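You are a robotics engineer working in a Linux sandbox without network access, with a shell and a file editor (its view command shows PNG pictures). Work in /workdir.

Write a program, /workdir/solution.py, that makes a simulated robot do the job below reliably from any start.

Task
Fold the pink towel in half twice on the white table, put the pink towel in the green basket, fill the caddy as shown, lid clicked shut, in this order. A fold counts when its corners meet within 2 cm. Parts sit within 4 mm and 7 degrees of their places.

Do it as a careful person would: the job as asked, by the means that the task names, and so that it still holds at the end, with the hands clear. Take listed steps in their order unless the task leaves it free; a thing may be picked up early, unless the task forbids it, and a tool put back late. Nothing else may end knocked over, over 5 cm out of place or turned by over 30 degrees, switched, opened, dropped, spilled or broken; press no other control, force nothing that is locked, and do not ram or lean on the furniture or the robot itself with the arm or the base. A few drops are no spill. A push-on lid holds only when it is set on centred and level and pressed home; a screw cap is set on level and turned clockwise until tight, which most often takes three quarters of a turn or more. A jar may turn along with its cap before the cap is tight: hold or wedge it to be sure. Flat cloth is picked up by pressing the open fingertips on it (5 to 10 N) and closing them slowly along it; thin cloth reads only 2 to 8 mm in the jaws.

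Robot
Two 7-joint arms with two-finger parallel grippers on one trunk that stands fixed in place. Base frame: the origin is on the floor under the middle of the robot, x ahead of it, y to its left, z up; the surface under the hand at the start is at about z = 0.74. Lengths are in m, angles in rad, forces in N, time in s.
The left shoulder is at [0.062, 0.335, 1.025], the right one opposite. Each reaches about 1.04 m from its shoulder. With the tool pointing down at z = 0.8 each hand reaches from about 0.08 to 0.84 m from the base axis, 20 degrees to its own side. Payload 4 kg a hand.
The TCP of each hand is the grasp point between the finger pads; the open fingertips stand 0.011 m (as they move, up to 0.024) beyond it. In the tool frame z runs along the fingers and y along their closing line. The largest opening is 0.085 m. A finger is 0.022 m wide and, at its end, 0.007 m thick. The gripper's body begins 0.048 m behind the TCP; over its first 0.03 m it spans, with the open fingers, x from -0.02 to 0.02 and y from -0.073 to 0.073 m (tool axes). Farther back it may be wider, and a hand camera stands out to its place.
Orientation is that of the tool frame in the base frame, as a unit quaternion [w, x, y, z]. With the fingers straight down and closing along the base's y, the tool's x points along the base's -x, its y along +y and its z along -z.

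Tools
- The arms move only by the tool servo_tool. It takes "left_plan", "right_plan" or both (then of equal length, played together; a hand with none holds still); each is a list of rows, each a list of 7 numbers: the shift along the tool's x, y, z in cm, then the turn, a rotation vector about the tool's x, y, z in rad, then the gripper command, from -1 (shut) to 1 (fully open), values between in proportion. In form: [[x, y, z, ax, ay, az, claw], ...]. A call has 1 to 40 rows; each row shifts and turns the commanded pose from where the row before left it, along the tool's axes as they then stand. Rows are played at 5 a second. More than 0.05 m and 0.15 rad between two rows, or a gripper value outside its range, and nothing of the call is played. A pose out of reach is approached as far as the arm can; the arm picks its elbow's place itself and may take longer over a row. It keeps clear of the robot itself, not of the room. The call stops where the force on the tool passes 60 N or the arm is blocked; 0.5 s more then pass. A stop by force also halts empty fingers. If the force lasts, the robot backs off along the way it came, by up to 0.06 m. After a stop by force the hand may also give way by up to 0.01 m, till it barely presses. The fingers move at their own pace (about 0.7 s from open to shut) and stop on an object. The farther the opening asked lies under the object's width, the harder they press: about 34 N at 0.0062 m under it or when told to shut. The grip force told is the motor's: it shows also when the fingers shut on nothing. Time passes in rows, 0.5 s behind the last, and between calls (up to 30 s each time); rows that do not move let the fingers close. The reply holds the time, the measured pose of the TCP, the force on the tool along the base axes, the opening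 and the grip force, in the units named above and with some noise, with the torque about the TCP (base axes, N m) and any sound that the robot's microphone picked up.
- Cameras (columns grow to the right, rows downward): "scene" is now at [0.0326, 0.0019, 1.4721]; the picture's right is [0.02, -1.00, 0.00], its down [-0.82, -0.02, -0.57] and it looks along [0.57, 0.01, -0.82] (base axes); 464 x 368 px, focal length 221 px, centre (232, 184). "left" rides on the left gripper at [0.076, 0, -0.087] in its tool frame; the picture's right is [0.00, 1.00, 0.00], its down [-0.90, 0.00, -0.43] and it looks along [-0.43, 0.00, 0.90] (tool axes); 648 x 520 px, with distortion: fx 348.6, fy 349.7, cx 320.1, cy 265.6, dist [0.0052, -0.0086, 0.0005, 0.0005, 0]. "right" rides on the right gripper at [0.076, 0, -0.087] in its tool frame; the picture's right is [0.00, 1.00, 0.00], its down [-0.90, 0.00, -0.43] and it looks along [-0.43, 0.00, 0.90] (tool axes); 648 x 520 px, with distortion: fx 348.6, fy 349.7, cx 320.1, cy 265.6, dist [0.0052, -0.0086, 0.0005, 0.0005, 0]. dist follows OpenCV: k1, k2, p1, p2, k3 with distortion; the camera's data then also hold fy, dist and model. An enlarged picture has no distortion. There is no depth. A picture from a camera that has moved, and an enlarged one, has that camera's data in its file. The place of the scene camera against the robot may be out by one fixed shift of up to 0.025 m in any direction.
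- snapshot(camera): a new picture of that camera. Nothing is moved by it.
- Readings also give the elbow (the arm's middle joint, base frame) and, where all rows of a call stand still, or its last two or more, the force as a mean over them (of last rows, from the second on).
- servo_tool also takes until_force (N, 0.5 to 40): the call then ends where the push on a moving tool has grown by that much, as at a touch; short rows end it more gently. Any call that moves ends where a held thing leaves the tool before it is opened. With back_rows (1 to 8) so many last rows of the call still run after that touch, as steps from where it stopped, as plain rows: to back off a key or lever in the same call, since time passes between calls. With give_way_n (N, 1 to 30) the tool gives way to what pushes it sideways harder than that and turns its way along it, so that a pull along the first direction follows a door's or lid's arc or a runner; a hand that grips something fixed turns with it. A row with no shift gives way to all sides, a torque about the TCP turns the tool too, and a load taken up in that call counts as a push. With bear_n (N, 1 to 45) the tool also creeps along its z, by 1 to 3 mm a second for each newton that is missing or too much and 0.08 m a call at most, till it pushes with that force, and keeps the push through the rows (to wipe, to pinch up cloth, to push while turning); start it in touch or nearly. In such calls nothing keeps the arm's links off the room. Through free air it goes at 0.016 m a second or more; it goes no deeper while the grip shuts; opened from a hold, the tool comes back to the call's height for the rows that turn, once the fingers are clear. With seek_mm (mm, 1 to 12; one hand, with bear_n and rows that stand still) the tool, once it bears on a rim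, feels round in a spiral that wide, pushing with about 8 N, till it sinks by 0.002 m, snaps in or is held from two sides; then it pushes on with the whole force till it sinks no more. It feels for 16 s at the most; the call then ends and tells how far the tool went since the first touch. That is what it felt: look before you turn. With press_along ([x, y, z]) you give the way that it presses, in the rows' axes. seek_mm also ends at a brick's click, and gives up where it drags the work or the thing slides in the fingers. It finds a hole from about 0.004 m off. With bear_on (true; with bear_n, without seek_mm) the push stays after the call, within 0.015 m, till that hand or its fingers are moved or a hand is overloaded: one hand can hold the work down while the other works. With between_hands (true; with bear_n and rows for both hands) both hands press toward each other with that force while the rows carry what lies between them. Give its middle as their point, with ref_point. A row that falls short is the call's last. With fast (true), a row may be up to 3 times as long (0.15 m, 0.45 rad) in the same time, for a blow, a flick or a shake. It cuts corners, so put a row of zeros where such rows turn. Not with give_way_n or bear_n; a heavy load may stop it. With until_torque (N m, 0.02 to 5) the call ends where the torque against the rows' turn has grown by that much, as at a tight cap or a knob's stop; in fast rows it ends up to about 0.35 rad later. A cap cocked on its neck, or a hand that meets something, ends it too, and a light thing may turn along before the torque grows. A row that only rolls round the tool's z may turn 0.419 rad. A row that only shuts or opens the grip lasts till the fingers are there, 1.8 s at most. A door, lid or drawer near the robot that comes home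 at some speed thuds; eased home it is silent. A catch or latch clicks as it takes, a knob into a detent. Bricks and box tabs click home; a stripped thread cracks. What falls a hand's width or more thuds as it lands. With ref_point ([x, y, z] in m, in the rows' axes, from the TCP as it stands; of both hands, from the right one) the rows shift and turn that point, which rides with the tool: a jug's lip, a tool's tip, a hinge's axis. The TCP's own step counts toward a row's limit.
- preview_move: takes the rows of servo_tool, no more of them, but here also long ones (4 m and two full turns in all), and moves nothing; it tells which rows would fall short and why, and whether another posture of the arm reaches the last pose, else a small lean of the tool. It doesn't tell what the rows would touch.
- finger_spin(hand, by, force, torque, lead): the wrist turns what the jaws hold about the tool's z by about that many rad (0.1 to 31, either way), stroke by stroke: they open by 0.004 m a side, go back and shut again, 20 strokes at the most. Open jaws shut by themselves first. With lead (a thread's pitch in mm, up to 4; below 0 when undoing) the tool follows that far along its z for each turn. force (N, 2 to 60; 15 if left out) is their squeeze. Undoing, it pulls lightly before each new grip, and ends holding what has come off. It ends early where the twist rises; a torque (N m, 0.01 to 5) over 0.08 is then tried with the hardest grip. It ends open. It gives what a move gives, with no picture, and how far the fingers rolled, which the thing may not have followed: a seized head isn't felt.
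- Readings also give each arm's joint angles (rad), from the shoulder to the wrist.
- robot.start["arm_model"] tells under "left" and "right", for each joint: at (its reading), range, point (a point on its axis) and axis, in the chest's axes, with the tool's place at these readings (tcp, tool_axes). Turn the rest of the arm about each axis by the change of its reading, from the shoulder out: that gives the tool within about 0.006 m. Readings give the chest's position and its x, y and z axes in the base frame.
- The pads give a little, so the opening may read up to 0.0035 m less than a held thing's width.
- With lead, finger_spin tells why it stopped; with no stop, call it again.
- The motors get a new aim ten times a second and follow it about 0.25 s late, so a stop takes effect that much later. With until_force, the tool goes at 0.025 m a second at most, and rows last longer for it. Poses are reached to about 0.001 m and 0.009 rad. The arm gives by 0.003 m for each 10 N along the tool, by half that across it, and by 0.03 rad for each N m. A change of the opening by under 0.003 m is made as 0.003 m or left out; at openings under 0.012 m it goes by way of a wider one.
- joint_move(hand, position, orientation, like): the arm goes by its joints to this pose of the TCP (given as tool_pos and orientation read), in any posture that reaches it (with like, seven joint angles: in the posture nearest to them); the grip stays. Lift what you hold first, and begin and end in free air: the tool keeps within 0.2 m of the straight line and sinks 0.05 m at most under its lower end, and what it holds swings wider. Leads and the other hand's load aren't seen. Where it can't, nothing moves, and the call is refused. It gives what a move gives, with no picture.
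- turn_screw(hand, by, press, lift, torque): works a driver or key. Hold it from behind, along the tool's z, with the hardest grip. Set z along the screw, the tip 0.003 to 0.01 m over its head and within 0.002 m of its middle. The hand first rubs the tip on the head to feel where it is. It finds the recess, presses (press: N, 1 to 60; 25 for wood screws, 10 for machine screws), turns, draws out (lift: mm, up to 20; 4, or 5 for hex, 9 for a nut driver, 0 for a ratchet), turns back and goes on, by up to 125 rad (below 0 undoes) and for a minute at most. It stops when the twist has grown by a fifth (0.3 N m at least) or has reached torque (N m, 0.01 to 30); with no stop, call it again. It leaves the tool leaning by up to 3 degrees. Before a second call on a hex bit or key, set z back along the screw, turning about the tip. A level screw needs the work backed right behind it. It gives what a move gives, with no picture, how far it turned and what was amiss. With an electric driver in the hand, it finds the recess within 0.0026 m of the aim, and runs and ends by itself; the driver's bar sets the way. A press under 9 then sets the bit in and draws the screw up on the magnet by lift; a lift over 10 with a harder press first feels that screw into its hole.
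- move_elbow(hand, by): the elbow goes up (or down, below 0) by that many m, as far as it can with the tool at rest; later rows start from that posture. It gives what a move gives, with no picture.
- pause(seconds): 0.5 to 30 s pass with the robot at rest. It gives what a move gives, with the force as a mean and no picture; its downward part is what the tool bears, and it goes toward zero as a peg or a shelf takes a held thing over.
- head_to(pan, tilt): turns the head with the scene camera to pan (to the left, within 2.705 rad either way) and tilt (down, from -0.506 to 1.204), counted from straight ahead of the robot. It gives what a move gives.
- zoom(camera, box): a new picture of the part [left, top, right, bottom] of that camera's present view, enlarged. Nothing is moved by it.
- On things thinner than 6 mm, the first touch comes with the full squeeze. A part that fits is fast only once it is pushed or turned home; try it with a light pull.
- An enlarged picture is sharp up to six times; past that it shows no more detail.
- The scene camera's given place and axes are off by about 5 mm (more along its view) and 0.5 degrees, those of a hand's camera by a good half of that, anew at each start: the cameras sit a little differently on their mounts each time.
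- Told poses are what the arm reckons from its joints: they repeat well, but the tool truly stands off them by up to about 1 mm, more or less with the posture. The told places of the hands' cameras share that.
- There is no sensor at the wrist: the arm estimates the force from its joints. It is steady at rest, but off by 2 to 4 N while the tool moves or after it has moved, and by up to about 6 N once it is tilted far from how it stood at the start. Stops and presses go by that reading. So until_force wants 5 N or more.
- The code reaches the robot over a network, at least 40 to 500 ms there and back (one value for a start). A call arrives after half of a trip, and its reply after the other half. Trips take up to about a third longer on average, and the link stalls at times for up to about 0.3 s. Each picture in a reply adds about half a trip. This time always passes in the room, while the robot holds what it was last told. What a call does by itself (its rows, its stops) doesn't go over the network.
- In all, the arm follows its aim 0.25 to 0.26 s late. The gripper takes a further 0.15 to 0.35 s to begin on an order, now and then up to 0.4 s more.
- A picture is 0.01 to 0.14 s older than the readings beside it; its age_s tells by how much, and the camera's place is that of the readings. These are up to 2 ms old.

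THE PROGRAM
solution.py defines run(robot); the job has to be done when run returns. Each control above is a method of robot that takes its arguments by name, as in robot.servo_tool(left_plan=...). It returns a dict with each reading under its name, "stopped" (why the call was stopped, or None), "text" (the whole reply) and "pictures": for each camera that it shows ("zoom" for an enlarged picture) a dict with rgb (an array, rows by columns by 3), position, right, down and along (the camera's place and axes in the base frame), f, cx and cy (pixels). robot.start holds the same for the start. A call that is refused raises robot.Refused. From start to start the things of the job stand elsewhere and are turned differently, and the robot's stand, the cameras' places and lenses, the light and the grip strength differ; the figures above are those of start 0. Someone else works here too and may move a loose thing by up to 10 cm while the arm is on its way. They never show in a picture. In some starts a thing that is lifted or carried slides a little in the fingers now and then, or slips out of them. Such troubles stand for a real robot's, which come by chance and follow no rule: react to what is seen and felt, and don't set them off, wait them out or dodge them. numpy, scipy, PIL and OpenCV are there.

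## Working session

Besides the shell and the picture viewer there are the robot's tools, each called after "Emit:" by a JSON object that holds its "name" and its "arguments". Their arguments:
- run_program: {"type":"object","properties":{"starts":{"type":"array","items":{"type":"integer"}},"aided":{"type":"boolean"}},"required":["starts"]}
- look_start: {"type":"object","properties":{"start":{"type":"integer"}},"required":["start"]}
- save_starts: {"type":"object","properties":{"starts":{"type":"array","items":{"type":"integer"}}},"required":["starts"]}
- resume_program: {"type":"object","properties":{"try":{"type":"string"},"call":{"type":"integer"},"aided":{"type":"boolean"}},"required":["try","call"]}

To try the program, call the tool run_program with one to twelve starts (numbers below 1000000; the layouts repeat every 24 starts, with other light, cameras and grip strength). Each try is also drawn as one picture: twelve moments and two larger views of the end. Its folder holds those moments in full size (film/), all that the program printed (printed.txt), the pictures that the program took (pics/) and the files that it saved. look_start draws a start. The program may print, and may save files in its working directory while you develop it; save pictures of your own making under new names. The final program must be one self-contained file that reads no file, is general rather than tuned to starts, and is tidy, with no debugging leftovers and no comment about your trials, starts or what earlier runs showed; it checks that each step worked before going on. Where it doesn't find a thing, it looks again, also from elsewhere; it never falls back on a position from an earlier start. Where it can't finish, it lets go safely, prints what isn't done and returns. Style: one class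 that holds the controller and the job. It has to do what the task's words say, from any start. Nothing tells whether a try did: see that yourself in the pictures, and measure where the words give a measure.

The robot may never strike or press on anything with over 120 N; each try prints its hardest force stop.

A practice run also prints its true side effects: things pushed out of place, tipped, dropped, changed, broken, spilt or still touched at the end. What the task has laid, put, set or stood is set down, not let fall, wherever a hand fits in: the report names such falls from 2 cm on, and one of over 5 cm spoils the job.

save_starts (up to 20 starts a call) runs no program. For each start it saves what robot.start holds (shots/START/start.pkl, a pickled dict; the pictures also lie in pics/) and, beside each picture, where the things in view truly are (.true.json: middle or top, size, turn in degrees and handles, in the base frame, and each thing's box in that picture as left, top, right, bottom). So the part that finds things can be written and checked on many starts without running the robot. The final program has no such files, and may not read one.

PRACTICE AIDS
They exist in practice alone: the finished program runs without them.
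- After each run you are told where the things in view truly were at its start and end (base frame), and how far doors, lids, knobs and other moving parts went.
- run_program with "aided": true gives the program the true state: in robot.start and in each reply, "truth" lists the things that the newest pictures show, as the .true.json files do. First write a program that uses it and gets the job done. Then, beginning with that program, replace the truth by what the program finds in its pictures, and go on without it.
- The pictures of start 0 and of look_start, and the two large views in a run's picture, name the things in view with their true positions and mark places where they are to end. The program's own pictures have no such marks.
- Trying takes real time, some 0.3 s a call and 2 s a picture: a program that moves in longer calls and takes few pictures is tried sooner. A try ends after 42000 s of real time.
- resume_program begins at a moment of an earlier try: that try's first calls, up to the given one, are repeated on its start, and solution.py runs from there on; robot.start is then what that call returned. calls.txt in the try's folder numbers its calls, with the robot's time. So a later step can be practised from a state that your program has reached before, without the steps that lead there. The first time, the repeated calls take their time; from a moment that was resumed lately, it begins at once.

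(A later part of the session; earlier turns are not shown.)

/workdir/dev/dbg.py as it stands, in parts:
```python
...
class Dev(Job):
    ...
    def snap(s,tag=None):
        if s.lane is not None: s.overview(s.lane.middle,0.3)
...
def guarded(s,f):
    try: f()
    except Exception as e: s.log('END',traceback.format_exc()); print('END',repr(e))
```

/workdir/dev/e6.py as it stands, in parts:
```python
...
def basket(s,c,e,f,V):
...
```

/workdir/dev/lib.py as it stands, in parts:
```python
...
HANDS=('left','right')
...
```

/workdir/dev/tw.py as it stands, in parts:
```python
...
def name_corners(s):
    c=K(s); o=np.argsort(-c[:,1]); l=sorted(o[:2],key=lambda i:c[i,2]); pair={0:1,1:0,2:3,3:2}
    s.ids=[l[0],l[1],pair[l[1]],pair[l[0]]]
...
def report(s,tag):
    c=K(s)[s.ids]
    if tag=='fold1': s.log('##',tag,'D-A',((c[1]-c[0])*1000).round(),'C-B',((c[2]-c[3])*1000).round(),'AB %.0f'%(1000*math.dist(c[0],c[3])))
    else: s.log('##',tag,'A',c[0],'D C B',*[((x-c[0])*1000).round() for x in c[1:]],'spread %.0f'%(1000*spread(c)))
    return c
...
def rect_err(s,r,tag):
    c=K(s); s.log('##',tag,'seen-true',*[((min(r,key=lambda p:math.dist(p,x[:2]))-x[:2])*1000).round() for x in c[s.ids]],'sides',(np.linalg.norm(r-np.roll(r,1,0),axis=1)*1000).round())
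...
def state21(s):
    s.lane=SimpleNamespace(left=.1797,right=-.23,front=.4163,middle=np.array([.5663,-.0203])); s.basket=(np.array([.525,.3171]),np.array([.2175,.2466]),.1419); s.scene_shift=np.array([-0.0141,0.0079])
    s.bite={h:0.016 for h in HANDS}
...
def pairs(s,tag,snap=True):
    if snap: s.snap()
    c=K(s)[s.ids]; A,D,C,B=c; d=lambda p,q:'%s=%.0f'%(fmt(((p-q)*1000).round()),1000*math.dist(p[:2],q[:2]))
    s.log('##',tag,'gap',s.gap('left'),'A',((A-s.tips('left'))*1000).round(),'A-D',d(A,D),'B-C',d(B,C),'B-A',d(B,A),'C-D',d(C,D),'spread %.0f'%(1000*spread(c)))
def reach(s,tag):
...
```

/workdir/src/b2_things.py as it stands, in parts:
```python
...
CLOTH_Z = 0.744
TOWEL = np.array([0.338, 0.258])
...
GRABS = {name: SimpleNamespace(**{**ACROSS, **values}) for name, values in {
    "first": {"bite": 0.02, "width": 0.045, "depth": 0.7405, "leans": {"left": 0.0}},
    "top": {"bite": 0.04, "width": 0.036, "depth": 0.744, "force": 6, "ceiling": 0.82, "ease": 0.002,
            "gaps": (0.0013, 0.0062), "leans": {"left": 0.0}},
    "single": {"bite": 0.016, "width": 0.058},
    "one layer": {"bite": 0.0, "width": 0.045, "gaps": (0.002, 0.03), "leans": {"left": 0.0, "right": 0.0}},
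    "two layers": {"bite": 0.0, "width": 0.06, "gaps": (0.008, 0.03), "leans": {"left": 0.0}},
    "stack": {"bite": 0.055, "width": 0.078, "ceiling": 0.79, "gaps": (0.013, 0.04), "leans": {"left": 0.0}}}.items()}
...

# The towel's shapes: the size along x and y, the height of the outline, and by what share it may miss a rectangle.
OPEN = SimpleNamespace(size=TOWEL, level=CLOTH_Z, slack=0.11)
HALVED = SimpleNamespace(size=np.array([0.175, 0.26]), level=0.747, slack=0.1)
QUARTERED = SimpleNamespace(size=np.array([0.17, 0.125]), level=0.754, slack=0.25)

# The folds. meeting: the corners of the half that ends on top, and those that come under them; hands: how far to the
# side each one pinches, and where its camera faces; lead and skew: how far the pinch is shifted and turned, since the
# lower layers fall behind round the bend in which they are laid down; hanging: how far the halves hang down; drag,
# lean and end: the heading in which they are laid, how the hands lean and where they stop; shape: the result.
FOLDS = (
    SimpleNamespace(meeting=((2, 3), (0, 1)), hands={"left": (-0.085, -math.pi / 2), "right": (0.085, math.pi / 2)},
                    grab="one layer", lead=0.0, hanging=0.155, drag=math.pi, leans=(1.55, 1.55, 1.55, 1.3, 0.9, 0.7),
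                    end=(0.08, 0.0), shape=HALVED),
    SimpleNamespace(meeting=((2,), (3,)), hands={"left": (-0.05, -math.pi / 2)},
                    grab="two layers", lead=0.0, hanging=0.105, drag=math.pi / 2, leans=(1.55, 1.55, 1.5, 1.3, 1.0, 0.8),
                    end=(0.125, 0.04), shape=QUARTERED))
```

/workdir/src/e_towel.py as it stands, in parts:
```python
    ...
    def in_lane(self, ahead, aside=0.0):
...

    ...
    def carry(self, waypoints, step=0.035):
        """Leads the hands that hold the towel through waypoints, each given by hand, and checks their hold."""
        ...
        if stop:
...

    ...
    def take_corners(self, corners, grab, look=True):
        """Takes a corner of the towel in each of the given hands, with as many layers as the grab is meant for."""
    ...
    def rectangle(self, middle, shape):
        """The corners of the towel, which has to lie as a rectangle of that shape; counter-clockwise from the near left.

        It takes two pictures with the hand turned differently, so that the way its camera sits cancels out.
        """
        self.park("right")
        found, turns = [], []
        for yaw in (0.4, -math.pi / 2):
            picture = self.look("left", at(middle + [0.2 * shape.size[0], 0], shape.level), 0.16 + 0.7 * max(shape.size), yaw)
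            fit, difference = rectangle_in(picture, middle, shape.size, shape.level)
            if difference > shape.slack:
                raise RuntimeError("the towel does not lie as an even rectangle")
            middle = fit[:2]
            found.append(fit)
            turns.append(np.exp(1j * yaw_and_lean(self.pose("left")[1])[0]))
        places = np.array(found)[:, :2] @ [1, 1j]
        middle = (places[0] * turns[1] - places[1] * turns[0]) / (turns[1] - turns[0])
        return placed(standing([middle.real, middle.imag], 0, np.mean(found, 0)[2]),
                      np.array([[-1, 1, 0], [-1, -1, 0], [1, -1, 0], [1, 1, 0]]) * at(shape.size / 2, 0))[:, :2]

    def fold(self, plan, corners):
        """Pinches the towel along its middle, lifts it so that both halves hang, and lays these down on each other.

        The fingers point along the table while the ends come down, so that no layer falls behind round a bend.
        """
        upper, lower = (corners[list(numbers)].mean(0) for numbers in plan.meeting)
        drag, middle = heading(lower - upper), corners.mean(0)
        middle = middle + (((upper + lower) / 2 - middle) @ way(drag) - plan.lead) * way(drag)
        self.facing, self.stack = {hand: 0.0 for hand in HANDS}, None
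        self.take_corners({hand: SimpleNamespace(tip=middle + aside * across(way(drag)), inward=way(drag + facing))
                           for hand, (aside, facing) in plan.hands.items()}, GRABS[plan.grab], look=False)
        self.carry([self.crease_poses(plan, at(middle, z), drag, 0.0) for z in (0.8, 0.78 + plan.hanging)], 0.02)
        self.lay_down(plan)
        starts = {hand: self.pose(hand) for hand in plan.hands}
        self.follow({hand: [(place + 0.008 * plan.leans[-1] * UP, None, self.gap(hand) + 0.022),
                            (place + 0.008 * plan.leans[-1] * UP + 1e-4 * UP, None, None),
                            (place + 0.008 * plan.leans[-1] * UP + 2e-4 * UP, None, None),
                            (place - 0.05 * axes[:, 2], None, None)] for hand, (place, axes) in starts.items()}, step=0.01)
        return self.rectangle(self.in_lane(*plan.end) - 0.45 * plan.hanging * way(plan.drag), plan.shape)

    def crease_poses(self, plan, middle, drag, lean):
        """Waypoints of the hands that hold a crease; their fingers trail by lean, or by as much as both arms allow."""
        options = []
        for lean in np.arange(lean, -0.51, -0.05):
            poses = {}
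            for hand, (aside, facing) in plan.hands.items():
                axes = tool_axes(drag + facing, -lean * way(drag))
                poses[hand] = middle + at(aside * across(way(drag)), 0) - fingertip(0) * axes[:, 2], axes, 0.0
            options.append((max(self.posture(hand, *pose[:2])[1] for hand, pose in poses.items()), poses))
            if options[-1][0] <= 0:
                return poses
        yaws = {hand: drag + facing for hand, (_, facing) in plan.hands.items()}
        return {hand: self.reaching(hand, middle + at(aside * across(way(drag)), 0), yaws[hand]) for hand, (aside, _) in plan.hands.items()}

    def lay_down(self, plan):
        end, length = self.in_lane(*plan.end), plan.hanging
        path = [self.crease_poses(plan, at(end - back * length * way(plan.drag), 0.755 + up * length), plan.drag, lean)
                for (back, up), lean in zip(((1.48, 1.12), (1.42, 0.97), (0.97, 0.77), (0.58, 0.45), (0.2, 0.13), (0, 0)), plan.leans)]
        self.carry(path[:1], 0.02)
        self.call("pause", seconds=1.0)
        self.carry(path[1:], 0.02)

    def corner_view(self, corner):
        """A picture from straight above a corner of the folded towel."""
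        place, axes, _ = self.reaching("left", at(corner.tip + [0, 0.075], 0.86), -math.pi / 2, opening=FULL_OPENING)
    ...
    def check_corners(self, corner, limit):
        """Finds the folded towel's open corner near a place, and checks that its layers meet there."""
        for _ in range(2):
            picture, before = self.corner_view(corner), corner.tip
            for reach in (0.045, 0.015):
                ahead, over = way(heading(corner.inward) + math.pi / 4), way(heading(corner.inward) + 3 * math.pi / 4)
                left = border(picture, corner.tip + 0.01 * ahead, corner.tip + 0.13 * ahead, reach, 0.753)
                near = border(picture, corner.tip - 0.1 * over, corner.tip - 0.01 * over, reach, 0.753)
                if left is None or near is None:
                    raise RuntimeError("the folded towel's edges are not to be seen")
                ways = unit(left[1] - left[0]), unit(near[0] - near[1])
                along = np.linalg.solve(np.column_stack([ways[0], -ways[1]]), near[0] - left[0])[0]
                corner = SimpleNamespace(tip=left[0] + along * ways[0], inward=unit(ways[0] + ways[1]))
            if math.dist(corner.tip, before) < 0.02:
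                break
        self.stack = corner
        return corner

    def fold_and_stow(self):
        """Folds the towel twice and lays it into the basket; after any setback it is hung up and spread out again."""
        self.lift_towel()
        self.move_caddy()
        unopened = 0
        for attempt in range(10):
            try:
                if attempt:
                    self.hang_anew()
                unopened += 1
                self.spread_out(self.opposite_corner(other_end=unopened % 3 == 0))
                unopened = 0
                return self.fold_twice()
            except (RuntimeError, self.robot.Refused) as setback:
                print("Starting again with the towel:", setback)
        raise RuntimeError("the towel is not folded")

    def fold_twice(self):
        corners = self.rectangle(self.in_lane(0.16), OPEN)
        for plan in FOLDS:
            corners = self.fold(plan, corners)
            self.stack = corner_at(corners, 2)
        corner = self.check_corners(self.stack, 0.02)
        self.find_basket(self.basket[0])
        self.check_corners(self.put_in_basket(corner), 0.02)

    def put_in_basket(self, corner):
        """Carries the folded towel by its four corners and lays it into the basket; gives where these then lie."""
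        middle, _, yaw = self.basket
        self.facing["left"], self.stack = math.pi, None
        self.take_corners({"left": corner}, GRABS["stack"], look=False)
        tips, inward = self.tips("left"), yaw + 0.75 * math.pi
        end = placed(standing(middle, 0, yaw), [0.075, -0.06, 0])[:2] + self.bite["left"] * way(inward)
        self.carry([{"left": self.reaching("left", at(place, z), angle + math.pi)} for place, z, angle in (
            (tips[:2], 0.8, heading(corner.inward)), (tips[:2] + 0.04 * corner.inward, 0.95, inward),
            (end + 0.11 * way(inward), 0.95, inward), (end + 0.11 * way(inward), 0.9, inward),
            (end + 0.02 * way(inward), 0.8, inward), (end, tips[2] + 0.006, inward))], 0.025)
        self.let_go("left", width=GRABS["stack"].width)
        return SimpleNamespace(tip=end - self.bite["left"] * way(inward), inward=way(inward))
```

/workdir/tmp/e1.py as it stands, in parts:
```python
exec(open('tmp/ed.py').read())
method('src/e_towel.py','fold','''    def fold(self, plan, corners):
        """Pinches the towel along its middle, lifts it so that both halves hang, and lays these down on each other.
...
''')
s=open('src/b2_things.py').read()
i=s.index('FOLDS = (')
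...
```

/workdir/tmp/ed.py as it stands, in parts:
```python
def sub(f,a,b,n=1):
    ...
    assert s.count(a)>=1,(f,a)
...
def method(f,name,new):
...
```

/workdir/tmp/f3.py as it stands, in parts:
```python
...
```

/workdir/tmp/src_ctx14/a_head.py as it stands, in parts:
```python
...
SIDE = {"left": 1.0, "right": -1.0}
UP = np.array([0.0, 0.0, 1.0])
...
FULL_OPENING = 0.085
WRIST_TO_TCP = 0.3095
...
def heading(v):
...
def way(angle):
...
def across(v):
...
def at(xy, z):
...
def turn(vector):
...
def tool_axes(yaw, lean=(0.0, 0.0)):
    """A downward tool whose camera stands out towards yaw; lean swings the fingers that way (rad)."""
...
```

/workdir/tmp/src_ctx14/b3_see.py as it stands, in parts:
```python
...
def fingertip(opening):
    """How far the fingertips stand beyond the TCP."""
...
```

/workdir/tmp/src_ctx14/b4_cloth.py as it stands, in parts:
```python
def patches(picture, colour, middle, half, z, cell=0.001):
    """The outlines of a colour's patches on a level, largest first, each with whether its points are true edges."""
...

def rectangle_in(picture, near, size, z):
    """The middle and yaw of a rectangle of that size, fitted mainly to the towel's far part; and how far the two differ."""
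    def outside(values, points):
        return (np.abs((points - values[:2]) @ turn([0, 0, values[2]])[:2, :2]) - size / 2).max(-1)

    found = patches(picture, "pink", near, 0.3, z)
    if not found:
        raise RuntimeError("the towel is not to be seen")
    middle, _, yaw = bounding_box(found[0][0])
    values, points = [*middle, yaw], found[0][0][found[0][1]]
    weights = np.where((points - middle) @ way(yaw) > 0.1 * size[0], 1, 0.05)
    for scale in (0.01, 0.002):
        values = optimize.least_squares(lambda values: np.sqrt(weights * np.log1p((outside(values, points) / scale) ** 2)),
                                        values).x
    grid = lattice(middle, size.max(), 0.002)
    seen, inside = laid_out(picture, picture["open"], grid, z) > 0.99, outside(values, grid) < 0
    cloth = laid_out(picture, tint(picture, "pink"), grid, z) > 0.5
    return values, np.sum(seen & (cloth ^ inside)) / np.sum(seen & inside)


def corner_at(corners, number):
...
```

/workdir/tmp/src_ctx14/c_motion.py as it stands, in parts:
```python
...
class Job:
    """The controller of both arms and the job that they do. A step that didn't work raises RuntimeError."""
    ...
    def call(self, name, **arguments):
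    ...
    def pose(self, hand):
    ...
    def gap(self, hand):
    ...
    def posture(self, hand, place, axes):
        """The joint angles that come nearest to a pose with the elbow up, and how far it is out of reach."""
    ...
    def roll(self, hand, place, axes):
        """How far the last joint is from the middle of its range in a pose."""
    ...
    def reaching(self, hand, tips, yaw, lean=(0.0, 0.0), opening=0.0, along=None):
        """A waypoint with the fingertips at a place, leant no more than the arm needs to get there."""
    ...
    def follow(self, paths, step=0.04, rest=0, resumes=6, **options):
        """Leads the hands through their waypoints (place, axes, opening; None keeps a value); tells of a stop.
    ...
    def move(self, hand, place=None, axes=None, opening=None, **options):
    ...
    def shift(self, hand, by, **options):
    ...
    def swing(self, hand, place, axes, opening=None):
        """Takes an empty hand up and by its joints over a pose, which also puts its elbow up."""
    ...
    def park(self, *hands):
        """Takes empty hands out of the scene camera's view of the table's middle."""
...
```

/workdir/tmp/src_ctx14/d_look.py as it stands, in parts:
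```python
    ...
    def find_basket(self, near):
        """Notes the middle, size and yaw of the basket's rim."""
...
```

```bash
cd /workdir; cp -r src tmp/src_ctx15; cat > tmp/e.py <<'EOF'
exec(open('tmp/ed.py').read())
sub('b2_things.py','''QUARTERED = SimpleNamespace(size=np.array([0.17, 0.125]), level=0.754, slack=0.25)''','''QUARTERED = SimpleNamespace(size=np.array([0.125, 0.17]), level=0.754, slack=0.25)''')
s=open('src/b2_things.py').read()
s=s[:s.index('# The folds. meeting')]+'''# The folds. meeting: the corners of the half that ends on top, and those that come under them; hands: how far to the
# side each one pinches, and where its camera faces; lead: how far the pinch is shifted towards the upper half, since
# the lower one falls behind as it is laid down; hanging: how far the halves hang down; leans: how the fingers trail
# on the way down; end: where in the lane the crease comes to lie; shape: the result.
FOLDS = (
    SimpleNamespace(meeting=((2, 3), (0, 1)), hands={"left": (-0.085, -math.pi / 2), "right": (0.085, math.pi / 2)},
                    grab="one layer", lead=0.001, hanging=0.155, leans=(1.55, 1.55, 1.55, 1.3, 0.9, 0.7), end=0.08,
                    shape=HALVED),
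    SimpleNamespace(meeting=((3,), (2,)), hands={"left": (0.025, math.pi / 2)},
                    grab="two layers", lead=0.0, hanging=0.135, leans=(1.55, 1.55, 1.55, 1.4, 1.03, 0.8), end=0.1,
                    shape=QUARTERED))
'''
open('src/b2_things.py','w').write(s)
sub('e_towel.py','''        return self.rectangle(self.in_lane(*plan.end) - 0.45 * plan.hanging * way(plan.drag), plan.shape)''','''        return self.rectangle(self.in_lane(plan.end + 0.45 * plan.hanging), plan.shape)''')
method('e_towel.py','crease_poses','''
    def crease_poses(self, plan, middle, drag, lean):
        """Waypoints of the hands that hold a crease; their fingers trail by lean, or by as much as the arms allow."""
        tips = {hand: middle + at(aside * across(way(drag)), 0) for hand, (aside, _) in plan.hands.items()}
        for lean in np.arange(lean, -0.51, -0.05):
            axes = {hand: tool_axes(drag + facing, -lean * way(drag)) for hand, (_, facing) in plan.hands.items()}
            poses = {hand: (tips[hand] - fingertip(0) * axes[hand][:, 2], axes[hand], 0.0) for hand in tips}
            if max(self.posture(hand, *pose[:2])[1] for hand, pose in poses.items()) <= 0:
                return poses
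        return {hand: self.reaching(hand, tips[hand], drag + facing) for hand, (_, facing) in plan.hands.items()}
''')
method('e_towel.py','lay_down','''
    def lay_down(self, plan):
        """Draws the hanging halves towards the robot as they come down, so that their ends trail behind."""
        stations = (1.48, 1.12), (1.42, 0.97), (0.97, 0.77), (0.58, 0.45), (0.2, 0.13), (0, 0)
        path = [self.crease_poses(plan, at(self.in_lane(plan.end + back * plan.hanging), 0.755 + up * plan.hanging),
                                  math.pi, lean) for (back, up), lean in zip(stations, plan.leans)]
        self.carry(path[:1], 0.02)
        self.call("pause", seconds=1.0)
        self.carry(path[1:], 0.02)
''')
sub('e_towel.py','corner.tip + 0.13 * ahead, reach','corner.tip + 0.1 * ahead, reach')
sub('e_towel.py','corner.tip - 0.1 * over, corner','corner.tip - 0.13 * over, corner')
sub('e_towel.py','[0.075, -0.06, 0]','[0.062, -0.07, 0]')
EOF
python3 tmp/e.py
cat > dev/t7.py <<'EOF'
def run(robot):
    s=Dev(robot); state21(s); s.snap(); name_corners(s); report(s,'fold1')
    lay=s.lay_down; carry=s.carry
    def carry2(w,*a):
        carry(w,*a)
        if len(w)==1: s.call('pause',seconds=0.5); reach(s,'leant')
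    def lay2(plan):
        s.carry=carry2; lay(plan); s.carry=carry
    s.lay_down=lay2
    def go():
        corners=np.array([[0.4785,0.1116],[0.4761,-0.1484],[0.6511,-0.15],[0.6534,0.11]])
        try: corners=s.fold(FOLDS[1],corners)
        finally: pairs(s,'fold2',False)
        c=s.check_corners(corner_at(corners,2),0.02)
    guarded(s,go)
EOF
dev/build.sh dev/tw.py dev/t7.py; python3 tmp/names.py; grep -n "plan.drag" src/*
```

```text
undefined set()
unknown attrs set()
unused {'top_view', 'framed', 'state0', 'TAG', 'on_plane', 'watch_folds', 'state9', 'RUN'} {'work'}
```

Emit:
{"name": "resume_program", "arguments": {"try": "068_start21", "call": 133, "aided": true}}

```text
start 21: the program ran to its end; ended at 421 s after 28 calls; force stops 0; side effects: none; picture: runs/071_start21/film.png
truly, at the start (base frame, m): pink towel middle [0.563, -0.029, 0.757], its own corners [[0.592, -0.018, 0.743], [0.5, 0.065, 0.744], [0.497, -0.156, 0.743], [0.674, -0.138, 0.745]], 43% lying open; white table top [0.78, -0.31, 0.74], turned -90.0 degrees; green basket top [0.527, 0.315, 0.744], turned -82.0 degrees; wash caddy middle [0.687, 0.014, 0.758], turned 101.0 degrees; blue soap dish middle [0.465, -0.299, 0.754], turned -89.0 degrees; yellow soap middle [0.466, -0.412, 0.757], turned -89.0 degrees; red tooth mug middle [0.679, -0.319, 0.788], turned 158.0 degrees; toothpaste tube middle [0.52, -0.183, 0.802], turned 123.0 degrees; wooden comb middle [0.614, -0.412, 0.819], turned -89.0 degrees; orange toothbrush middle [0.668, -0.427, 0.833], turned -89.0 degrees; soap dish lid middle [0.578, -0.326, 0.755], turned 76.0 degrees; green basket middle [0.527, 0.315, 0.76], turned -82.0 degrees; grey toiletries tray middle [0.56, -0.353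, 0.762], turned -89.0 degrees
truly, at the end (base frame, m): pink towel middle [0.563, -0.038, 0.757], its own corners [[0.562, -0.066, 0.743], [0.609, -0.112, 0.754], [0.62, -0.116, 0.747], [0.613, -0.12, 0.743]], 24% lying open; white table top [0.78, -0.31, 0.74], turned -90.0 degrees; green basket top [0.527, 0.315, 0.744], turned -82.0 degrees; wash caddy middle [0.487, -0.687, 0.758], turned -90.0 degrees; blue soap dish middle [0.465, -0.299, 0.754], turned -89.0 degrees; yellow soap middle [0.466, -0.412, 0.757], turned -89.0 degrees; red tooth mug middle [0.679, -0.319, 0.788], turned 158.0 degrees; toothpaste tube middle [0.633, -0.613, 0.802], turned 90.0 degrees; wooden comb middle [0.614, -0.412, 0.819], turned -89.0 degrees; orange toothbrush middle [0.668, -0.427, 0.833], turned -89.0 degrees; soap dish lid middle [0.578, -0.326, 0.755], turned 76.0 degrees; wash caddy leaflet middle [0.937, -0.035, 0.873], turned -105.0 degrees; grey toiletries tray middle [0.56, -0.353, 0.762], turned -89.0 degrees; green basket middle [0.527, 0.315, 0.76], turned -82.0 degrees
```

```bash
cd /workdir; cut -c1-260 runs/071_start21/log.txt; ls runs/071_start21/my; cd runs/071_start21/my; python3 ../../../tmp/mont.py /workdir/tmp/m.png 3 500 *.png
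```

```text
[2 345s r5]  TOWEL [0.648 -0.151 0.755] [0.652 0.105 0.747] [0.647 0.113 0.743] [0.648 -0.142 0.743] open 0.52 top 0.761 SPREAD 0.264
[2 345s r5]  ## fold1 D-A [5 -8 4] C-B [0 -9 12] AB 255
[8 363s r170]   gather (0.0111) ([0.591 -0.0209 0.7468])
[8 363s r170]  take_corners gaps (0.0111) bite (0) shift [-0.0141 0.0079]
[9 366s r209]  carry (0.0092) ([0.5882 -0.017 0.9055])
[10 370s r267]  carry (0.0084) ([0.7168 -0.0454 0.9062])
[12 371s r289]  TOWEL [0.702 -0.057 0.795] [0.76 -0.095 0.835] [0.748 -0.098 0.81] [0.728 -0.083 0.8] open 0.15 top 0.918 SPREAD 0.06934
[12 371s r289]  ## leant gap 0.0084 ADCB [31 -53 -96] [43 -50 -71] [-15 -12 -111] [11 -38 -106] A-D 13 B-C 6 C-D 2
[14 382s r395]  carry (0.008) ([0.5179 -0.045 0.756])
[20 404s r475]   TOWEL [0.562 -0.066 0.743] [0.609 -0.112 0.754] [0.62 -0.116 0.747] [0.613 -0.12 0.743] open 0.24 top 0.778 SPREAD 0.07658
[24 415s r500]   TOWEL [0.562 -0.066 0.743] [0.609 -0.112 0.754] [0.62 -0.116 0.747] [0.613 -0.12 0.743] open 0.24 top 0.778 SPREAD 0.07658
[24 415s r500]  rectangle ([0.5176 0.0548] [0.4935 -0.1135] [0.6173 -0.1312] [0.6413 0.0371]) sides [0.125 0.17 0.125 0.17]
[24 415s r500]  ## fold2 gap 0.0853 A [30 -111 -172] A-D [11 -4 -7]=12 B-C [51 -54 0]=74 B-A [-7 -4 -4]=8 C-D [-47 46 -11]=66 spread 77
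[28 420s r512]   TOWEL [0.562 -0.066 0.743] [0.609 -0.112 0.754] [0.62 -0.116 0.747] [0.613 -0.12 0.743] open 0.24 top 0.778 SPREAD 0.07658
[28 420s r512]  check_corners <tip=[0.6191 -0.1165] inward=[-0.6044 0.7967]>
002_snap.pkl
002_snap.png
012_snap.pkl
012_snap.png
020_rectangle.pkl
020_rectangle.png
024_rectangle.pkl
024_rectangle.png
028_corner_view.pkl
028_corner_view.png
```

View /workdir/tmp/m.png

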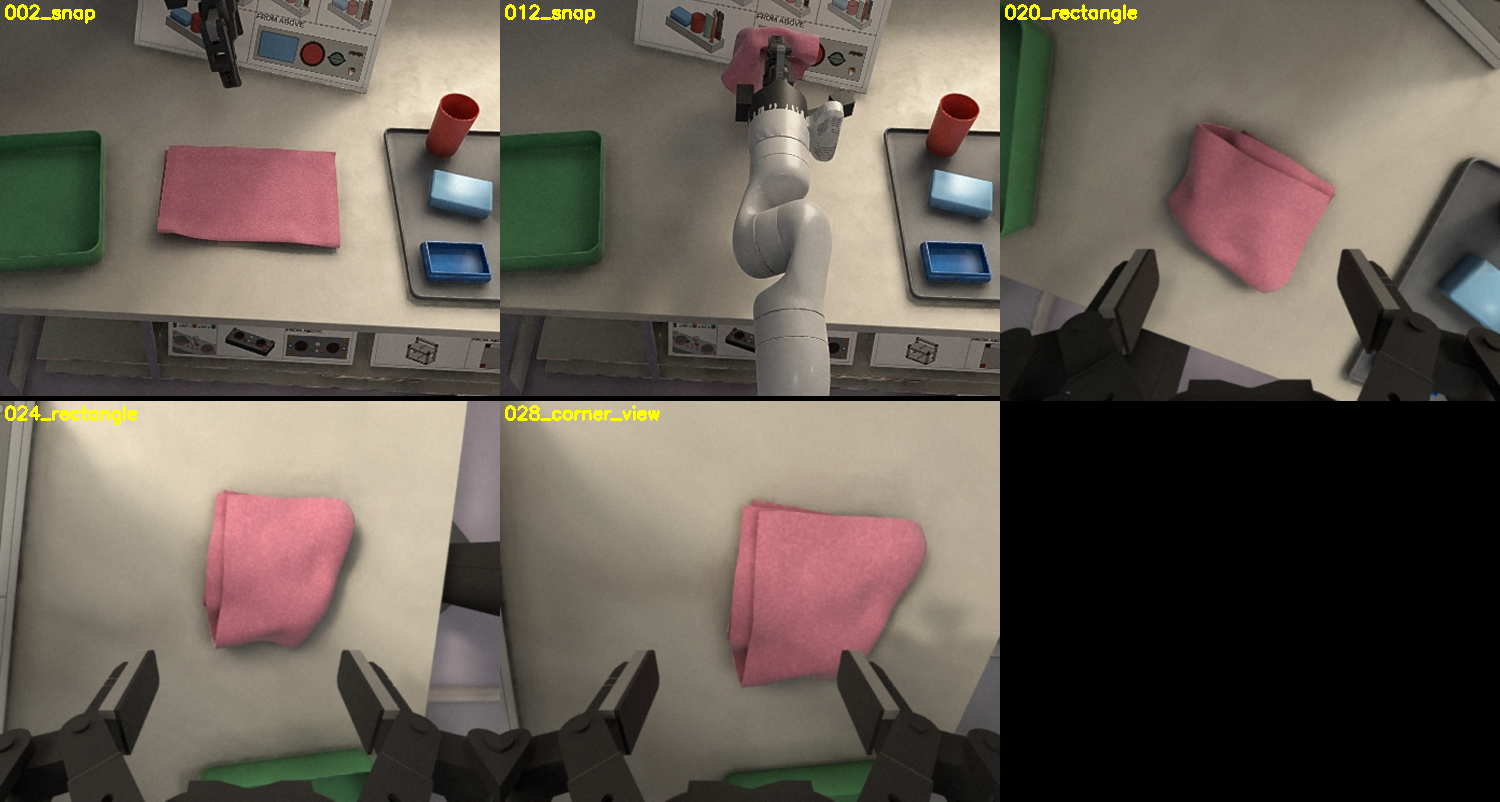

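```bash
cd /workdir; python3 tmp/f3.py 066 2>&1 | cut -c1-220 | head -70; for r in 060 061 062 063 064 065 067; do for d in runs/${r}_*; do echo == $d; grep -E "##" $d/log.txt | cut -c1-200 | head -8; done; done 2>/dev/null | head -90
```

```text
066_start0/l A idx 2 - 
066_start0/l A idx 0 - 
066_start0/l A idx 0 - 
066_start12/ A idx 2  rect seen-true [5 -0] [4 0] [3 -4] [-0 -10] sides [331 253 341 261]  fold1 D-A [7 -5 3] C-B [10 -4 7] AB 257
066_start12/ A idx 0 - 
066_start12/ A idx 2 - 
066_start21/ A idx 2  rect seen-true [5 -3] [1 -2] [1 0] [5 -9] sides [322 249 332 257]  fold1 D-A [10 -5 1] C-B [12 -6 9] AB 254
066_start21/ A idx 2  rect seen-true [-1 -4] [1 1] [1 2] [3 -5] sides [330 252 333 256]  fold1 D-A [13 -6 0] C-B [9 -4 12] AB 258
066_start23/ A idx 2  rect seen-true [3 -1] [7 -1] [6 -4] [4 -8] sides [334 251 337 260]  fold1 D-A [8 -6 -1] C-B [2 -7 12] AB 255
066_start3/l A idx 0 - 
066_start3/l A idx 2  rect seen-true [5 -9] [-0 -2] [3 -3] [4 -9] sides [319 245 333 257]  fold1 D-A [12 -4 0] C-B [17 3 0] AB 259
066_start3/l A idx 0  rect seen-true [6 -5] [2 4] [-0 2] [5 -5] sides [322 245 332 258]  fold1 D-A [9 -6 17] C-B [6 -11 5] AB 250
066_start5/l A idx 2 - 
066_start5/l A idx 0  rect seen-true [3 -11] [1 -5] [1 -1] [9 -11] sides [321 246 330 255]  fold1 D-A [12 -4 1] C-B [6 -7 6] AB 254
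066_start8/l A idx 2  rect seen-true [5 -6] [2 0] [5 -4] [1 -5] sides [323 248 339 262]  fold1 D-A [6 1 11] C-B [10 -1 10] AB 256
== runs/060_start0
[15 336s r381]  ## flat [0.675 0.121 0.743] [0.349 0.131 0.743] [0.341 -0.111 0.744] [0.674 -0.138 0.751]
[15 336s r381]  ## rect seen-true [-0 -3] [7 -10] [2 -13] [-0 -0] sides [319 245 331 256]
[35 403s r765]  ## fold1 D-A [-8 4 5] C-B [-7 10 9] AB 258
[35 403s r765]  ## rect seen-true [-8 2] [-0 -2] [-2 -6] [-9 4] sides [165 257 168 251]
[55 455s r1084]  ## fold2 A [0.489 -0.073 0.747] (in,left) D C B [7 25 -5] [-17 17 22] [2 -8 4] spread 33
[55 455s r1084]  ## rect seen-true [-19 -13] [-26 -38] [-2 -30] [-21 -5] sides [164 141 178 128]
[91 552s r2072]  ## basket A [0.412 0.262 0.753] (in,left) D C B [7 5 -6] [-16 17 9] [0 -7 3] spread 28
== runs/061_start0
[1 404s r2]  ## var 0.125 0.06 0.7
[2 404s r4]  ## fold1 D-A [-8 4 5] C-B [-7 10 9] AB 258
[9 423s r173]  ## pinched gap 0.0113 ADCB [-46 105 -4] [-54 108 1] [-51 -90 8] [-45 -104 -4]
[12 429s r280]  ## hang gap 0.0113 ADCB [-46 18 -113] [-50 42 -104] [-54 -7 -87] [-41 8 -114]
[15 435s r383]  ## down gap 0.0096 ADCB [-50 -106 -8] [-57 -91 -12] [-52 -92 10] [-43 -113 -4]
[21 446s r447]  ## fold2 A [0.458 -0.062 0.747] (in,left) D C B [-7 15 -4] [-2 14 18] [7 -8 4] spread 27
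== runs/062_start0
[1 404s r2]  ## var 0.125 0.045 0.7
[2 404s r4]  ## fold1 D-A [-8 4 5] C-B [-7 10 9] AB 258
[9 421s r125]  ## pinched gap 0.0096 ADCB [-46 108 -5] [-54 111 -0] [-52 -94 6] [-45 -106 -5]
[12 427s r212]  ## hang gap 0.0084 ADCB [-42 -5 -117] [-43 6 -114] [-62 -25 -87] [-38 -12 -117]
[15 434s r319]  ## down gap 0.0084 ADCB [-50 -113 -10] [-55 -94 -13] [-63 -87 9] [-44 -117 -5]
[21 444s r384]  ## fold2 A [0.46 -0.069 0.745] (in,left) D C B [-6 18 -2] [-14 23 18] [6 -4 6] spread 34
== runs/063_start0
[1 404s r2]  ## var 0.145 0.06 0.4
[2 404s r4]  ## fold1 D-A [-8 4 5] C-B [-7 10 9] AB 258
[9 423s r154]  ## pinched gap 0.0115 ADCB [-32 104 -4] [-40 107 1] [-33 -90 7] [-27 -104 -4]
[12 429s r225]  ## hang gap 0.0115 ADCB [-43 -0 -107] [-40 10 -106] [-48 -13 -82] [-37 -11 -108]
[14 433s r284]  ## down gap 0.0115 ADCB [-52 -98 -7] [-48 -90 -12] [-55 -80 11] [-44 -105 -3]
[20 444s r340]  ## fold2 A [0.436 -0.057 0.748] (in,left) D C B [3 9 -5] [-4 18 16] [7 -7 4] spread 27
== runs/064_start0
[1 404s r2]  ## var 0.14 0.083 0.5
[2 404s r4]  ## fold1 D-A [-8 4 5] C-B [-7 10 9] AB 258
[10 425s r165]  ## pinched gap 0.0115 ADCB [-36 90 -4] [-44 92 1] [-40 -71 8] [-35 -83 -4]
[15 436s r324]  ## down gap 0.0108 ADCB [-41 -90 -10] [-48 -72 -13] [-40 -77 9] [-34 -96 -6]
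[21 446s r376]  ## fold2 A [0.452 -0.048 0.746] (in,left) D C B [-8 19 -2] [1 13 18] [8 -6 4] spread 30
== runs/065_start0
[1 404s r2]  ## var 0.11 0.083 0.5
[2 404s r4]  ## fold1 D-A [-8 4 5] C-B [-7 10 9] AB 258
[10 424s r157]  ## pinched gap 0.0125 ADCB [-54 97 -4] [-61 101 1] [-57 -80 8] [-48 -91 -4]
[15 435s r315]  ## down gap 0.0115 ADCB [-59 -91 -11] [-67 -65 -14] [-56 -81 3] [-35 -97 -8]
[21 447s r390]  ## fold2 A [0.463 -0.046 0.745] (in,left) D C B [-8 26 -2] [2 9 15] [22 -8 3] spread 45
== runs/067_start21
[8 264s r57]  ## flat [0.402 0.118 0.749] [0.728 0.108 0.743] [0.726 -0.151 0.749] [0.391 -0.125 0.747]
[8 264s r57]  ## rect seen-true [-10 -6] [2 1] [1 2] [-2 -21] sides [338 258 338 258]
[29 332s r436]  ## fold1 D-A [-27 -9 7] C-B [-30 -9 9] AB 256
[29 332s r436]  ## rect seen-true [0 -4] [27 5] [28 1] [-2 -8] sides [175 260 175 260]
[44 370s r815]  ## fold2 yaw 19 A [0.647 -0.072 0.743] D C B [-17 34 0] [-8 8 12] [5 7 5] C-B [-13 1] spread 38
```

```bash
cd /workdir; cat > tmp/e.py <<'EOF'
exec(open('tmp/ed.py').read())
sub('b2_things.py','''"gaps": (0.008, 0.03), "leans": {"left": 0.0}},''','''"gaps": (0.008, 0.03), "leans": {"left": -0.2, "right": -0.2}},''')
s=open('src/b2_things.py').read()
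s=s[:s.index("# The towel's shapes")]+'''# The towel's shapes: the size along x and y, the height of the outline, by what share it may miss a rectangle, and how
# much its near edge, which the fingers may have creased, counts.
OPEN = SimpleNamespace(size=TOWEL, level=CLOTH_Z, slack=0.11, near_weight=0.05)
HALVED = SimpleNamespace(size=np.array([0.261, 0.175]), level=0.747, slack=0.1, near_weight=1.0)
QUARTERED = SimpleNamespace(size=np.array([0.13, 0.175]), level=0.754, slack=0.2, near_weight=1.0)

# The folds. aside: how far from the middle the hands pinch; lead: how far the pinch is shifted away from the robot,
# since the lower half falls behind as it is laid down; hanging: how far the halves hang down; leans: how the fingers
# trail on the way down; end: where in the lane the crease comes to lie.
FIRST_FOLD = SimpleNamespace(aside=0.085, grab=GRABS["one layer"], lead=0.001, hanging=0.155,
                             leans=(1.55, 1.55, 1.55, 1.3, 0.9, 0.7), end=0.08)
SECOND_FOLD = SimpleNamespace(aside=0.06, grab=GRABS["two layers"], lead=0.001, hanging=0.115,
                              leans=(1.55, 1.55, 1.5, 1.3, 1.0, 0.8), end=0.1)
'''
open('src/b2_things.py','w').write(s)
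sub('b4_cloth.py','def rectangle_in(picture, near, size, z):','def rectangle_in(picture, near, shape):')
sub('b4_cloth.py','''    """The middle and yaw of a rectangle of that size, fitted mainly to the towel's far part; and how far the two differ."""''','''    """The middle and yaw of the rectangle of that shape which fits the towel, and by what share the two differ."""''')
sub('b4_cloth.py','''    found = patches(picture, "pink", near, 0.3, z)
''','''    size, z = shape.size, shape.level
    found = patches(picture, "pink", near, 0.3, z)
''')
sub('b4_cloth.py','0.1 * size[0], 1, 0.05)','0.1 * size[0], 1, shape.near_weight)')
sub('e_towel.py','rectangle_in(picture, middle, shape.size, shape.level)','rectangle_in(picture, middle, shape)')
method('e_towel.py','fold','''
    def fold(self, plan, corners):
        """Pinches the towel across its middle, lifts it so that both halves hang, and lays these down on each other."""
        ahead = heading(corners[2:].mean(0) - corners[:2].mean(0))
        middle = corners.mean(0) + plan.lead * way(ahead)
        self.facing, self.stack = {hand: 0.0 for hand in HANDS}, None
        outward = {hand: SIDE[hand] * across(way(ahead)) for hand in HANDS}
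        self.take_corners({hand: SimpleNamespace(tip=middle + plan.aside * outward[hand], inward=outward[hand])
                           for hand in HANDS}, plan.grab, look=False)
        self.carry([self.crease_poses(plan, at(middle, z), ahead, 0.0) for z in (0.8, 0.78 + plan.hanging)], 0.02)
        self.lay_down(plan)
        starts = {hand: self.pose(hand) for hand in HANDS}
        self.follow({hand: [(place + (0.006 + 1e-4 * row) * UP, None, self.gap(hand) + 0.022) for row in range(3)]
                     + [(place - 0.05 * axes[:, 2], None, None)] for hand, (place, axes) in starts.items()}, step=0.01)
''')
method('e_towel.py','crease_poses','''
    def crease_poses(self, plan, middle, ahead, lean):
        """Waypoints of the hands that hold a crease; their fingers point ahead by lean, or as far as the arms allow."""
        for lean in np.arange(lean, -0.6, -0.05):
            poses = {}
            for hand in HANDS:
                outward = ahead + SIDE[hand] * math.pi / 2
                axes = tool_axes(outward, lean * way(ahead)) @ turn([0, plan.grab.leans[hand], 0])
                poses[hand] = middle + at(plan.aside * way(outward), 0) - fingertip(0) * axes[:, 2], axes, 0.0
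            if max(self.posture(hand, *poses[hand][:2])[1] for hand in HANDS) <= 0:
                return poses
        return {hand: self.reaching(hand, middle + at(SIDE[hand] * plan.aside * across(way(ahead)), 0),
                                    ahead + SIDE[hand] * math.pi / 2) for hand in HANDS}
''')
method('e_towel.py','lay_down','''
    def lay_down(self, plan):
        """Draws the hanging halves towards the robot as they come down, so that their ends trail behind.

        The fingers point along the table while the ends land, so that no layer falls behind round a bend.
        """
        stations = (1.48, 1.12), (1.42, 0.97), (0.97, 0.77), (0.58, 0.45), (0.2, 0.13), (0, 0)
        path = [self.crease_poses(plan, at(self.in_lane(plan.end + back * plan.hanging), 0.755 + up * plan.hanging),
                                  0.0, lean) for (back, up), lean in zip(stations, plan.leans)]
        self.carry(path[:1], 0.02)
        self.call("pause", seconds=1.0)
        self.carry(path[1:], 0.02)

    def turn_round(self, middle):
        """Turns the halved towel on the table by a quarter turn, under the open fingertips."""
        self.park("right")
        start = self.reaching("left", at(middle, 0.8), 0.0, opening=FULL_OPENING)
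        self.swing("left", *start)
        self.move("left", *start)
        self.move("left", *self.reaching("left", at(middle, 0.747), 0.0, opening=FULL_OPENING), step=0.005, until_force=7)
        self.follow({"left": [self.reaching("left", self.tips("left"), -yaw, opening=FULL_OPENING)
                              for yaw in np.linspace(0, math.pi / 2, 17)[1:]]}, rest=1)
        self.shift("left", 0.05 * UP, step=0.015)
''')
method('e_towel.py','fold_twice','''
    def fold_twice(self):
        self.fold(FIRST_FOLD, self.rectangle(self.in_lane(0.16), OPEN))
        middle = self.in_lane(FIRST_FOLD.end + 0.072)
        self.turn_round(middle)
        corners = self.rectangle(middle, HALVED)
        self.stack = corner_at(corners, 2)
        self.fold(SECOND_FOLD, corners)
        self.stack = corner_at(self.rectangle(self.in_lane(SECOND_FOLD.end + 0.05), QUARTERED), 2)
        corner = self.check_corners(self.stack, 0.02)
        self.find_basket(self.basket[0])
        self.check_corners(self.put_in_basket(corner), 0.02)
''')
EOF
python3 tmp/e.py
cat > dev/t7.py <<'EOF'
def run(robot):
    s=Dev(robot); state21(s); s.snap(); name_corners(s); report(s,'fold1')
    lay=s.lay_down; carry=s.carry
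    def carry2(w,*a):
        carry(w,*a)
        if len(w)==1: s.call('pause',seconds=0.5); reach(s,'leant')
    def lay2(plan):
        reach(s,'hang'); s.carry=carry2; lay(plan); s.carry=carry
    s.lay_down=lay2
    def go():
        middle=s.in_lane(FIRST_FOLD.end+0.072); s.turn_round(middle)
        try: corners=s.rectangle(middle,HALVED)
        finally: report(s,'fold1')
        rect_err(s,corners,'rect')
        s.fold(SECOND_FOLD,corners)
        try: corners=s.rectangle(s.in_lane(SECOND_FOLD.end+0.05),QUARTERED)
        finally: pairs(s,'fold2',False)
        c=s.check_corners(corner_at(corners,2),0.02)
    guarded(s,go)
EOF
dev/build.sh dev/tw.py dev/t7.py; python3 tmp/names.py; cat tmp/t1.py; cat tmp/lib.py
```

```text
undefined set()
unknown attrs set()
unused {'RUN', 'state9', 'top_view', 'on_plane', 'watch_folds', 'framed', 'state0', 'TAG'} {'work'}
exec(open('tmp/lib.py').read())
class R: pass
j=Job.__new__(Job); j.shoulder={h:np.array([0.06,0.33*SIDE[h],1.025]) for h in HANDS}
for front,y in ((.29,.03),(.29,.15),(.3,.28),(.416,-.02),(.416,.28),(.36,-.05)):
    j.lane=SimpleNamespace(front=front,middle=np.array([front+.15,y]))
    for plan in FOLDS:
        end,length=j.in_lane(*plan.end),plan.hanging
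        path=[j.crease_poses(plan, at(end - back * length * way(plan.drag), 0.755 + up * length), plan.drag, lean) for (back, up), lean in zip(((1.48, 1.12), (1.42, 0.97), (0.97, 0.77), (0.58, 0.45), (0.2, 0.13), (0, 0)), plan.leans)]
        print(front,y,[round(float(np.linalg.norm(yaw_and_lean(p['left'][1])[1])),2) for p in path],[round(j.roll('left',*p['left'][:2]),1) for p in path],[(p['left'][0]-WRIST_TO_TCP*p['left'][1][:,2]).round(2).tolist() for p in (path[1],path[-1])])
import sys,glob,pickle,json,os
sys.path.insert(0,'/workdir/tmp')
src=''.join(open(f).read() for f in sorted(glob.glob('/workdir/src/[a-y]*_*.py')))
exec(compile(src,'src','exec'))
np.set_printoptions(precision=4,suppress=True,linewidth=200)
def load(n):
    n=n.rsplit('.',1)[0] if n.endswith(('.png','.pkl')) else n
    c,truth,poses,cam=pickle.load(open(n+'.pkl','rb')); c=dict(c); c['rgb']=np.ascontiguousarray(cv2.imread(n+'.png')[:,:,::-1]); return c,truth,poses,cam
def TT(truth,name):
    for t in truth or []:
        if t['name']==name and ('centre' in t or 'table' in name): return t
def save(n,rgb): cv2.imwrite(n,np.ascontiguousarray(rgb[:,:,::-1]) if rgb.ndim==3 else rgb)
def mont(ims,cols,w=None):
    ims=[np.dstack([i]*3) if i.ndim==2 else i for i in ims]
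    if w: ims=[cv2.resize(i,(w,int(i.shape[0]*w/i.shape[1])),interpolation=cv2.INTER_AREA) for i in ims]
    H=max(i.shape[0] for i in ims); W=max(i.shape[1] for i in ims); rows=-(-len(ims)//cols); o=np.zeros((rows*H,cols*W,3),np.uint8)
    for k,i in enumerate(ims): o[k//cols*H:k//cols*H+i.shape[0],k%cols*W:k%cols*W+i.shape[1]]=i
    return o
def label(im,t,y=14,c=(255,255,0)):
    im=np.ascontiguousarray(im); cv2.putText(im,str(t),(3,y),0,0.5,c,1,cv2.LINE_AA); return im
NAMES={'dish':'blue soap dish','soap':'yellow soap','lid':'soap dish lid','mug':'red tooth mug','tube':'toothpaste tube','comb':'wooden comb','brush':'orange toothbrush'}
_mv={}
def gap_at(n,hand):
    d=n.split('/my/')[0]; k=int(n.split('/my/')[1].split('_')[0])
    if d not in _mv:
        L=[]; f=open(d+'/moves.pkl','rb')
        while True:
            try: L.append(pickle.load(f))
            except EOFError: break
        _mv[d]=L
    return [m for m in _mv[d] if m[0]<k][-1][4][hand+'_opening']
def view(n,mount=None):
    p,truth,poses,cam=load(n); p=prepared(p if mount is None else remounted(p,mount)); p['truth']=truth; p['poses']=poses; p['file']=n
    if cam!='scene': p['gap']=gap_at(n,cam); p=hidden(p,[placed(poses[cam],b) for b in fingers(p['gap'])],5)
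    return p
def tpose(truth,key):
    t=TT(truth,NAMES.get(key,'wash caddy'))
    if t is None: return None
    P=standing(t['centre'],t['foot_top_z'][0],math.radians(t['yaw']))
    return (placed(P,[0,0.0025,0]),P[1]) if key=='brush' else P
def draw(p,items):
    im=p['rgb'].copy(); im[p['open']<0.5]=im[p['open']<0.5]//2+np.array([60,0,60],np.uint8)
    for key,pose in items:
        if pose is None: continue
        if key=='caddy':
            for u,v in project(p,placed(pose,CADDY_EDGES[0])): cv2.circle(im,(int(u*8),int(v*8)),6,(255,0,0),-1,cv2.LINE_AA,3)
        else:
            for pc in PARTS[key].pieces: cv2.polylines(im,[cv2.convexHull((project(p,placed(pose,pc))*8).astype(np.int32))],True,(0,255,255),1,cv2.LINE_AA,3)
    return im
def yaw_of(pose): return heading(pose[1][:,0])
```

```bash
cd /workdir; cat > tmp/t1.py <<'EOF'
exec(open('tmp/lib.py').read())
j=Job.__new__(Job); j.shoulder={h:np.array([0.06,0.33*SIDE[h],1.025]) for h in HANDS}
for front,y in ((.29,.0),(.29,.06),(.29,.15),(.3,.28),(.416,-.02),(.416,.28),(.4,.18),(.36,-.05)):
    j.lane=SimpleNamespace(front=front,middle=np.array([front+.15,y]))
    for plan in (FIRST_FOLD,SECOND_FOLD):
        length=plan.hanging
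        path=[j.crease_poses(plan, at(j.in_lane(plan.end + back * length), 0.755 + up * length), 0., lean) for (back, up), lean in zip(((1.48, 1.12), (1.42, 0.97), (0.97, 0.77), (0.58, 0.45), (0.2, 0.13), (0, 0)), plan.leans)]
        pick=j.crease_poses(plan,at(j.in_lane(0.16),0.745),0.,0.)
        print(front,y,[round(float(math.atan2(p['left'][1][0,2],-p['left'][1][2,2])),2) for p in path],[round(j.roll(h,*path[1][h][:2]),1) for h in HANDS],[(path[1][h][0]-WRIST_TO_TCP*path[1][h][1][:,2]).round(2).tolist() for h in HANDS],'pick',[pick[h][1][:,2].round(2).tolist() for h in HANDS])
EOF
python3 tmp/t1.py
```

```text
0.29 0.0 [1.55, 1.55, 1.55, 1.3, 0.9, 0.7] [2.5, -2.5] [[0.26, 0.08, 0.91], [0.26, -0.08, 0.91]] pick [[0.0, 0.0, -1.0], [0.0, 0.0, -1.0]]
0.29 0.0 [1.55, 1.55, 1.5, 1.3, 0.65, 0.6] [2.3, -2.3] [[0.23, 0.13, 0.87], [0.23, -0.13, 0.87]] pick [[-0.0, -0.2, -0.98], [-0.0, 0.2, -0.98]]
0.29 0.06 [1.55, 1.55, 1.55, 0.75, 0.55, 0.4] [2.3, -2.6] [[0.26, 0.15, 0.91], [0.26, -0.03, 0.91]] pick [[0.0, 0.0, -1.0], [0.0, 0.0, -1.0]]
0.29 0.06 [1.1, 1.45, 0.8, 0.6, 0.45, 0.4] [2.1, -2.4] [[0.23, 0.19, 0.91], [0.23, -0.07, 0.91]] pick [[-0.0, -0.2, -0.98], [-0.0, 0.2, -0.98]]
0.29 0.15 [1.15, 1.1, 0.8, 0.55, 0.35, 0.25] [2.0, -2.6] [[0.29, 0.24, 1.06], [0.29, 0.06, 1.06]] pick [[0.0, 0.0, -1.0], [0.0, 0.0, -1.0]]
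0.29 0.15 [0.9, 0.85, 0.65, 0.5, 0.35, 0.25] [1.7, -2.4] [[0.31, 0.28, 1.08], [0.31, 0.02, 1.08]] pick [[-0.0, -0.2, -0.98], [-0.0, 0.2, -0.98]]
0.3 0.28 [1.15, 1.05, 0.75, 0.55, 0.3, 0.2] [1.4, -2.7] [[0.31, 0.37, 1.07], [0.31, 0.2, 1.07]] pick [[0.0, 0.0, -1.0], [0.0, 0.0, -1.0]]
0.3 0.28 [0.95, 0.95, 0.7, 0.55, 0.4, 0.3] [1.2, -2.6] [[0.3, 0.41, 1.06], [0.3, 0.15, 1.06]] pick [[-0.0, -0.2, -0.98], [-0.0, 0.2, -0.98]]
0.416 -0.02 [1.55, 1.55, 1.55, 1.3, 0.9, 0.7] [2.3, -2.2] [[0.38, 0.06, 0.91], [0.38, -0.11, 0.91]] pick [[0.0, 0.0, -1.0], [0.0, 0.0, -1.0]]
0.416 -0.02 [1.55, 1.55, 1.5, 1.3, 1.0, 0.8] [2.0, -1.9] [[0.35, 0.11, 0.87], [0.35, -0.15, 0.87]] pick [[-0.0, -0.2, -0.98], [-0.0, 0.2, -0.98]]
0.416 0.28 [1.55, 1.55, 1.5, 0.95, 0.7, 0.6] [1.5, -2.6] [[0.38, 0.37, 0.91], [0.38, 0.2, 0.91]] pick [[0.0, 0.0, -1.0], [0.05, 0.05, -1.0]]
0.416 0.28 [1.55, 1.55, 1.5, 1.3, 0.8, 0.7] [1.1, -2.4] [[0.35, 0.41, 0.87], [0.35, 0.15, 0.87]] pick [[-0.0, -0.2, -0.98], [-0.0, 0.2, -0.98]]
0.4 0.18 [1.55, 1.55, 1.5, 0.9, 0.65, 0.55] [1.8, -2.5] [[0.37, 0.26, 0.91], [0.37, 0.09, 0.91]] pick [[0.0, 0.0, -1.0], [0.0, 0.0, -1.0]]
0.4 0.18 [1.55, 1.55, 1.4, 0.9, 0.7, 0.6] [1.5, -2.3] [[0.34, 0.31, 0.87], [0.34, 0.05, 0.87]] pick [[-0.0, -0.2, -0.98], [-0.0, 0.2, -0.98]]
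0.36 -0.05 [1.55, 1.55, 1.55, 1.3, 0.85, 0.7] [2.4, -2.2] [[0.33, 0.04, 0.91], [0.33, -0.14, 0.91]] pick [[0.0, 0.0, -1.0], [0.0, 0.0, -1.0]]
0.36 -0.05 [1.55, 1.55, 1.45, 1.3, 0.75, 0.65] [2.2, -2.0] [[0.3, 0.08, 0.87], [0.3, -0.18, 0.87]] pick [[-0.0, -0.2, -0.98], [-0.0, 0.2, -0.98]]
```

```bash
cd /workdir; python3 - <<'EOF'
exec(open('tmp/ed.py').read())
sub('b2_things.py','1.0, 0.8), end=0.1)','1.0, 0.8), end=0.12)')
EOF
dev/build.sh dev/tw.py dev/t7.py
```

```text
(no output)
```

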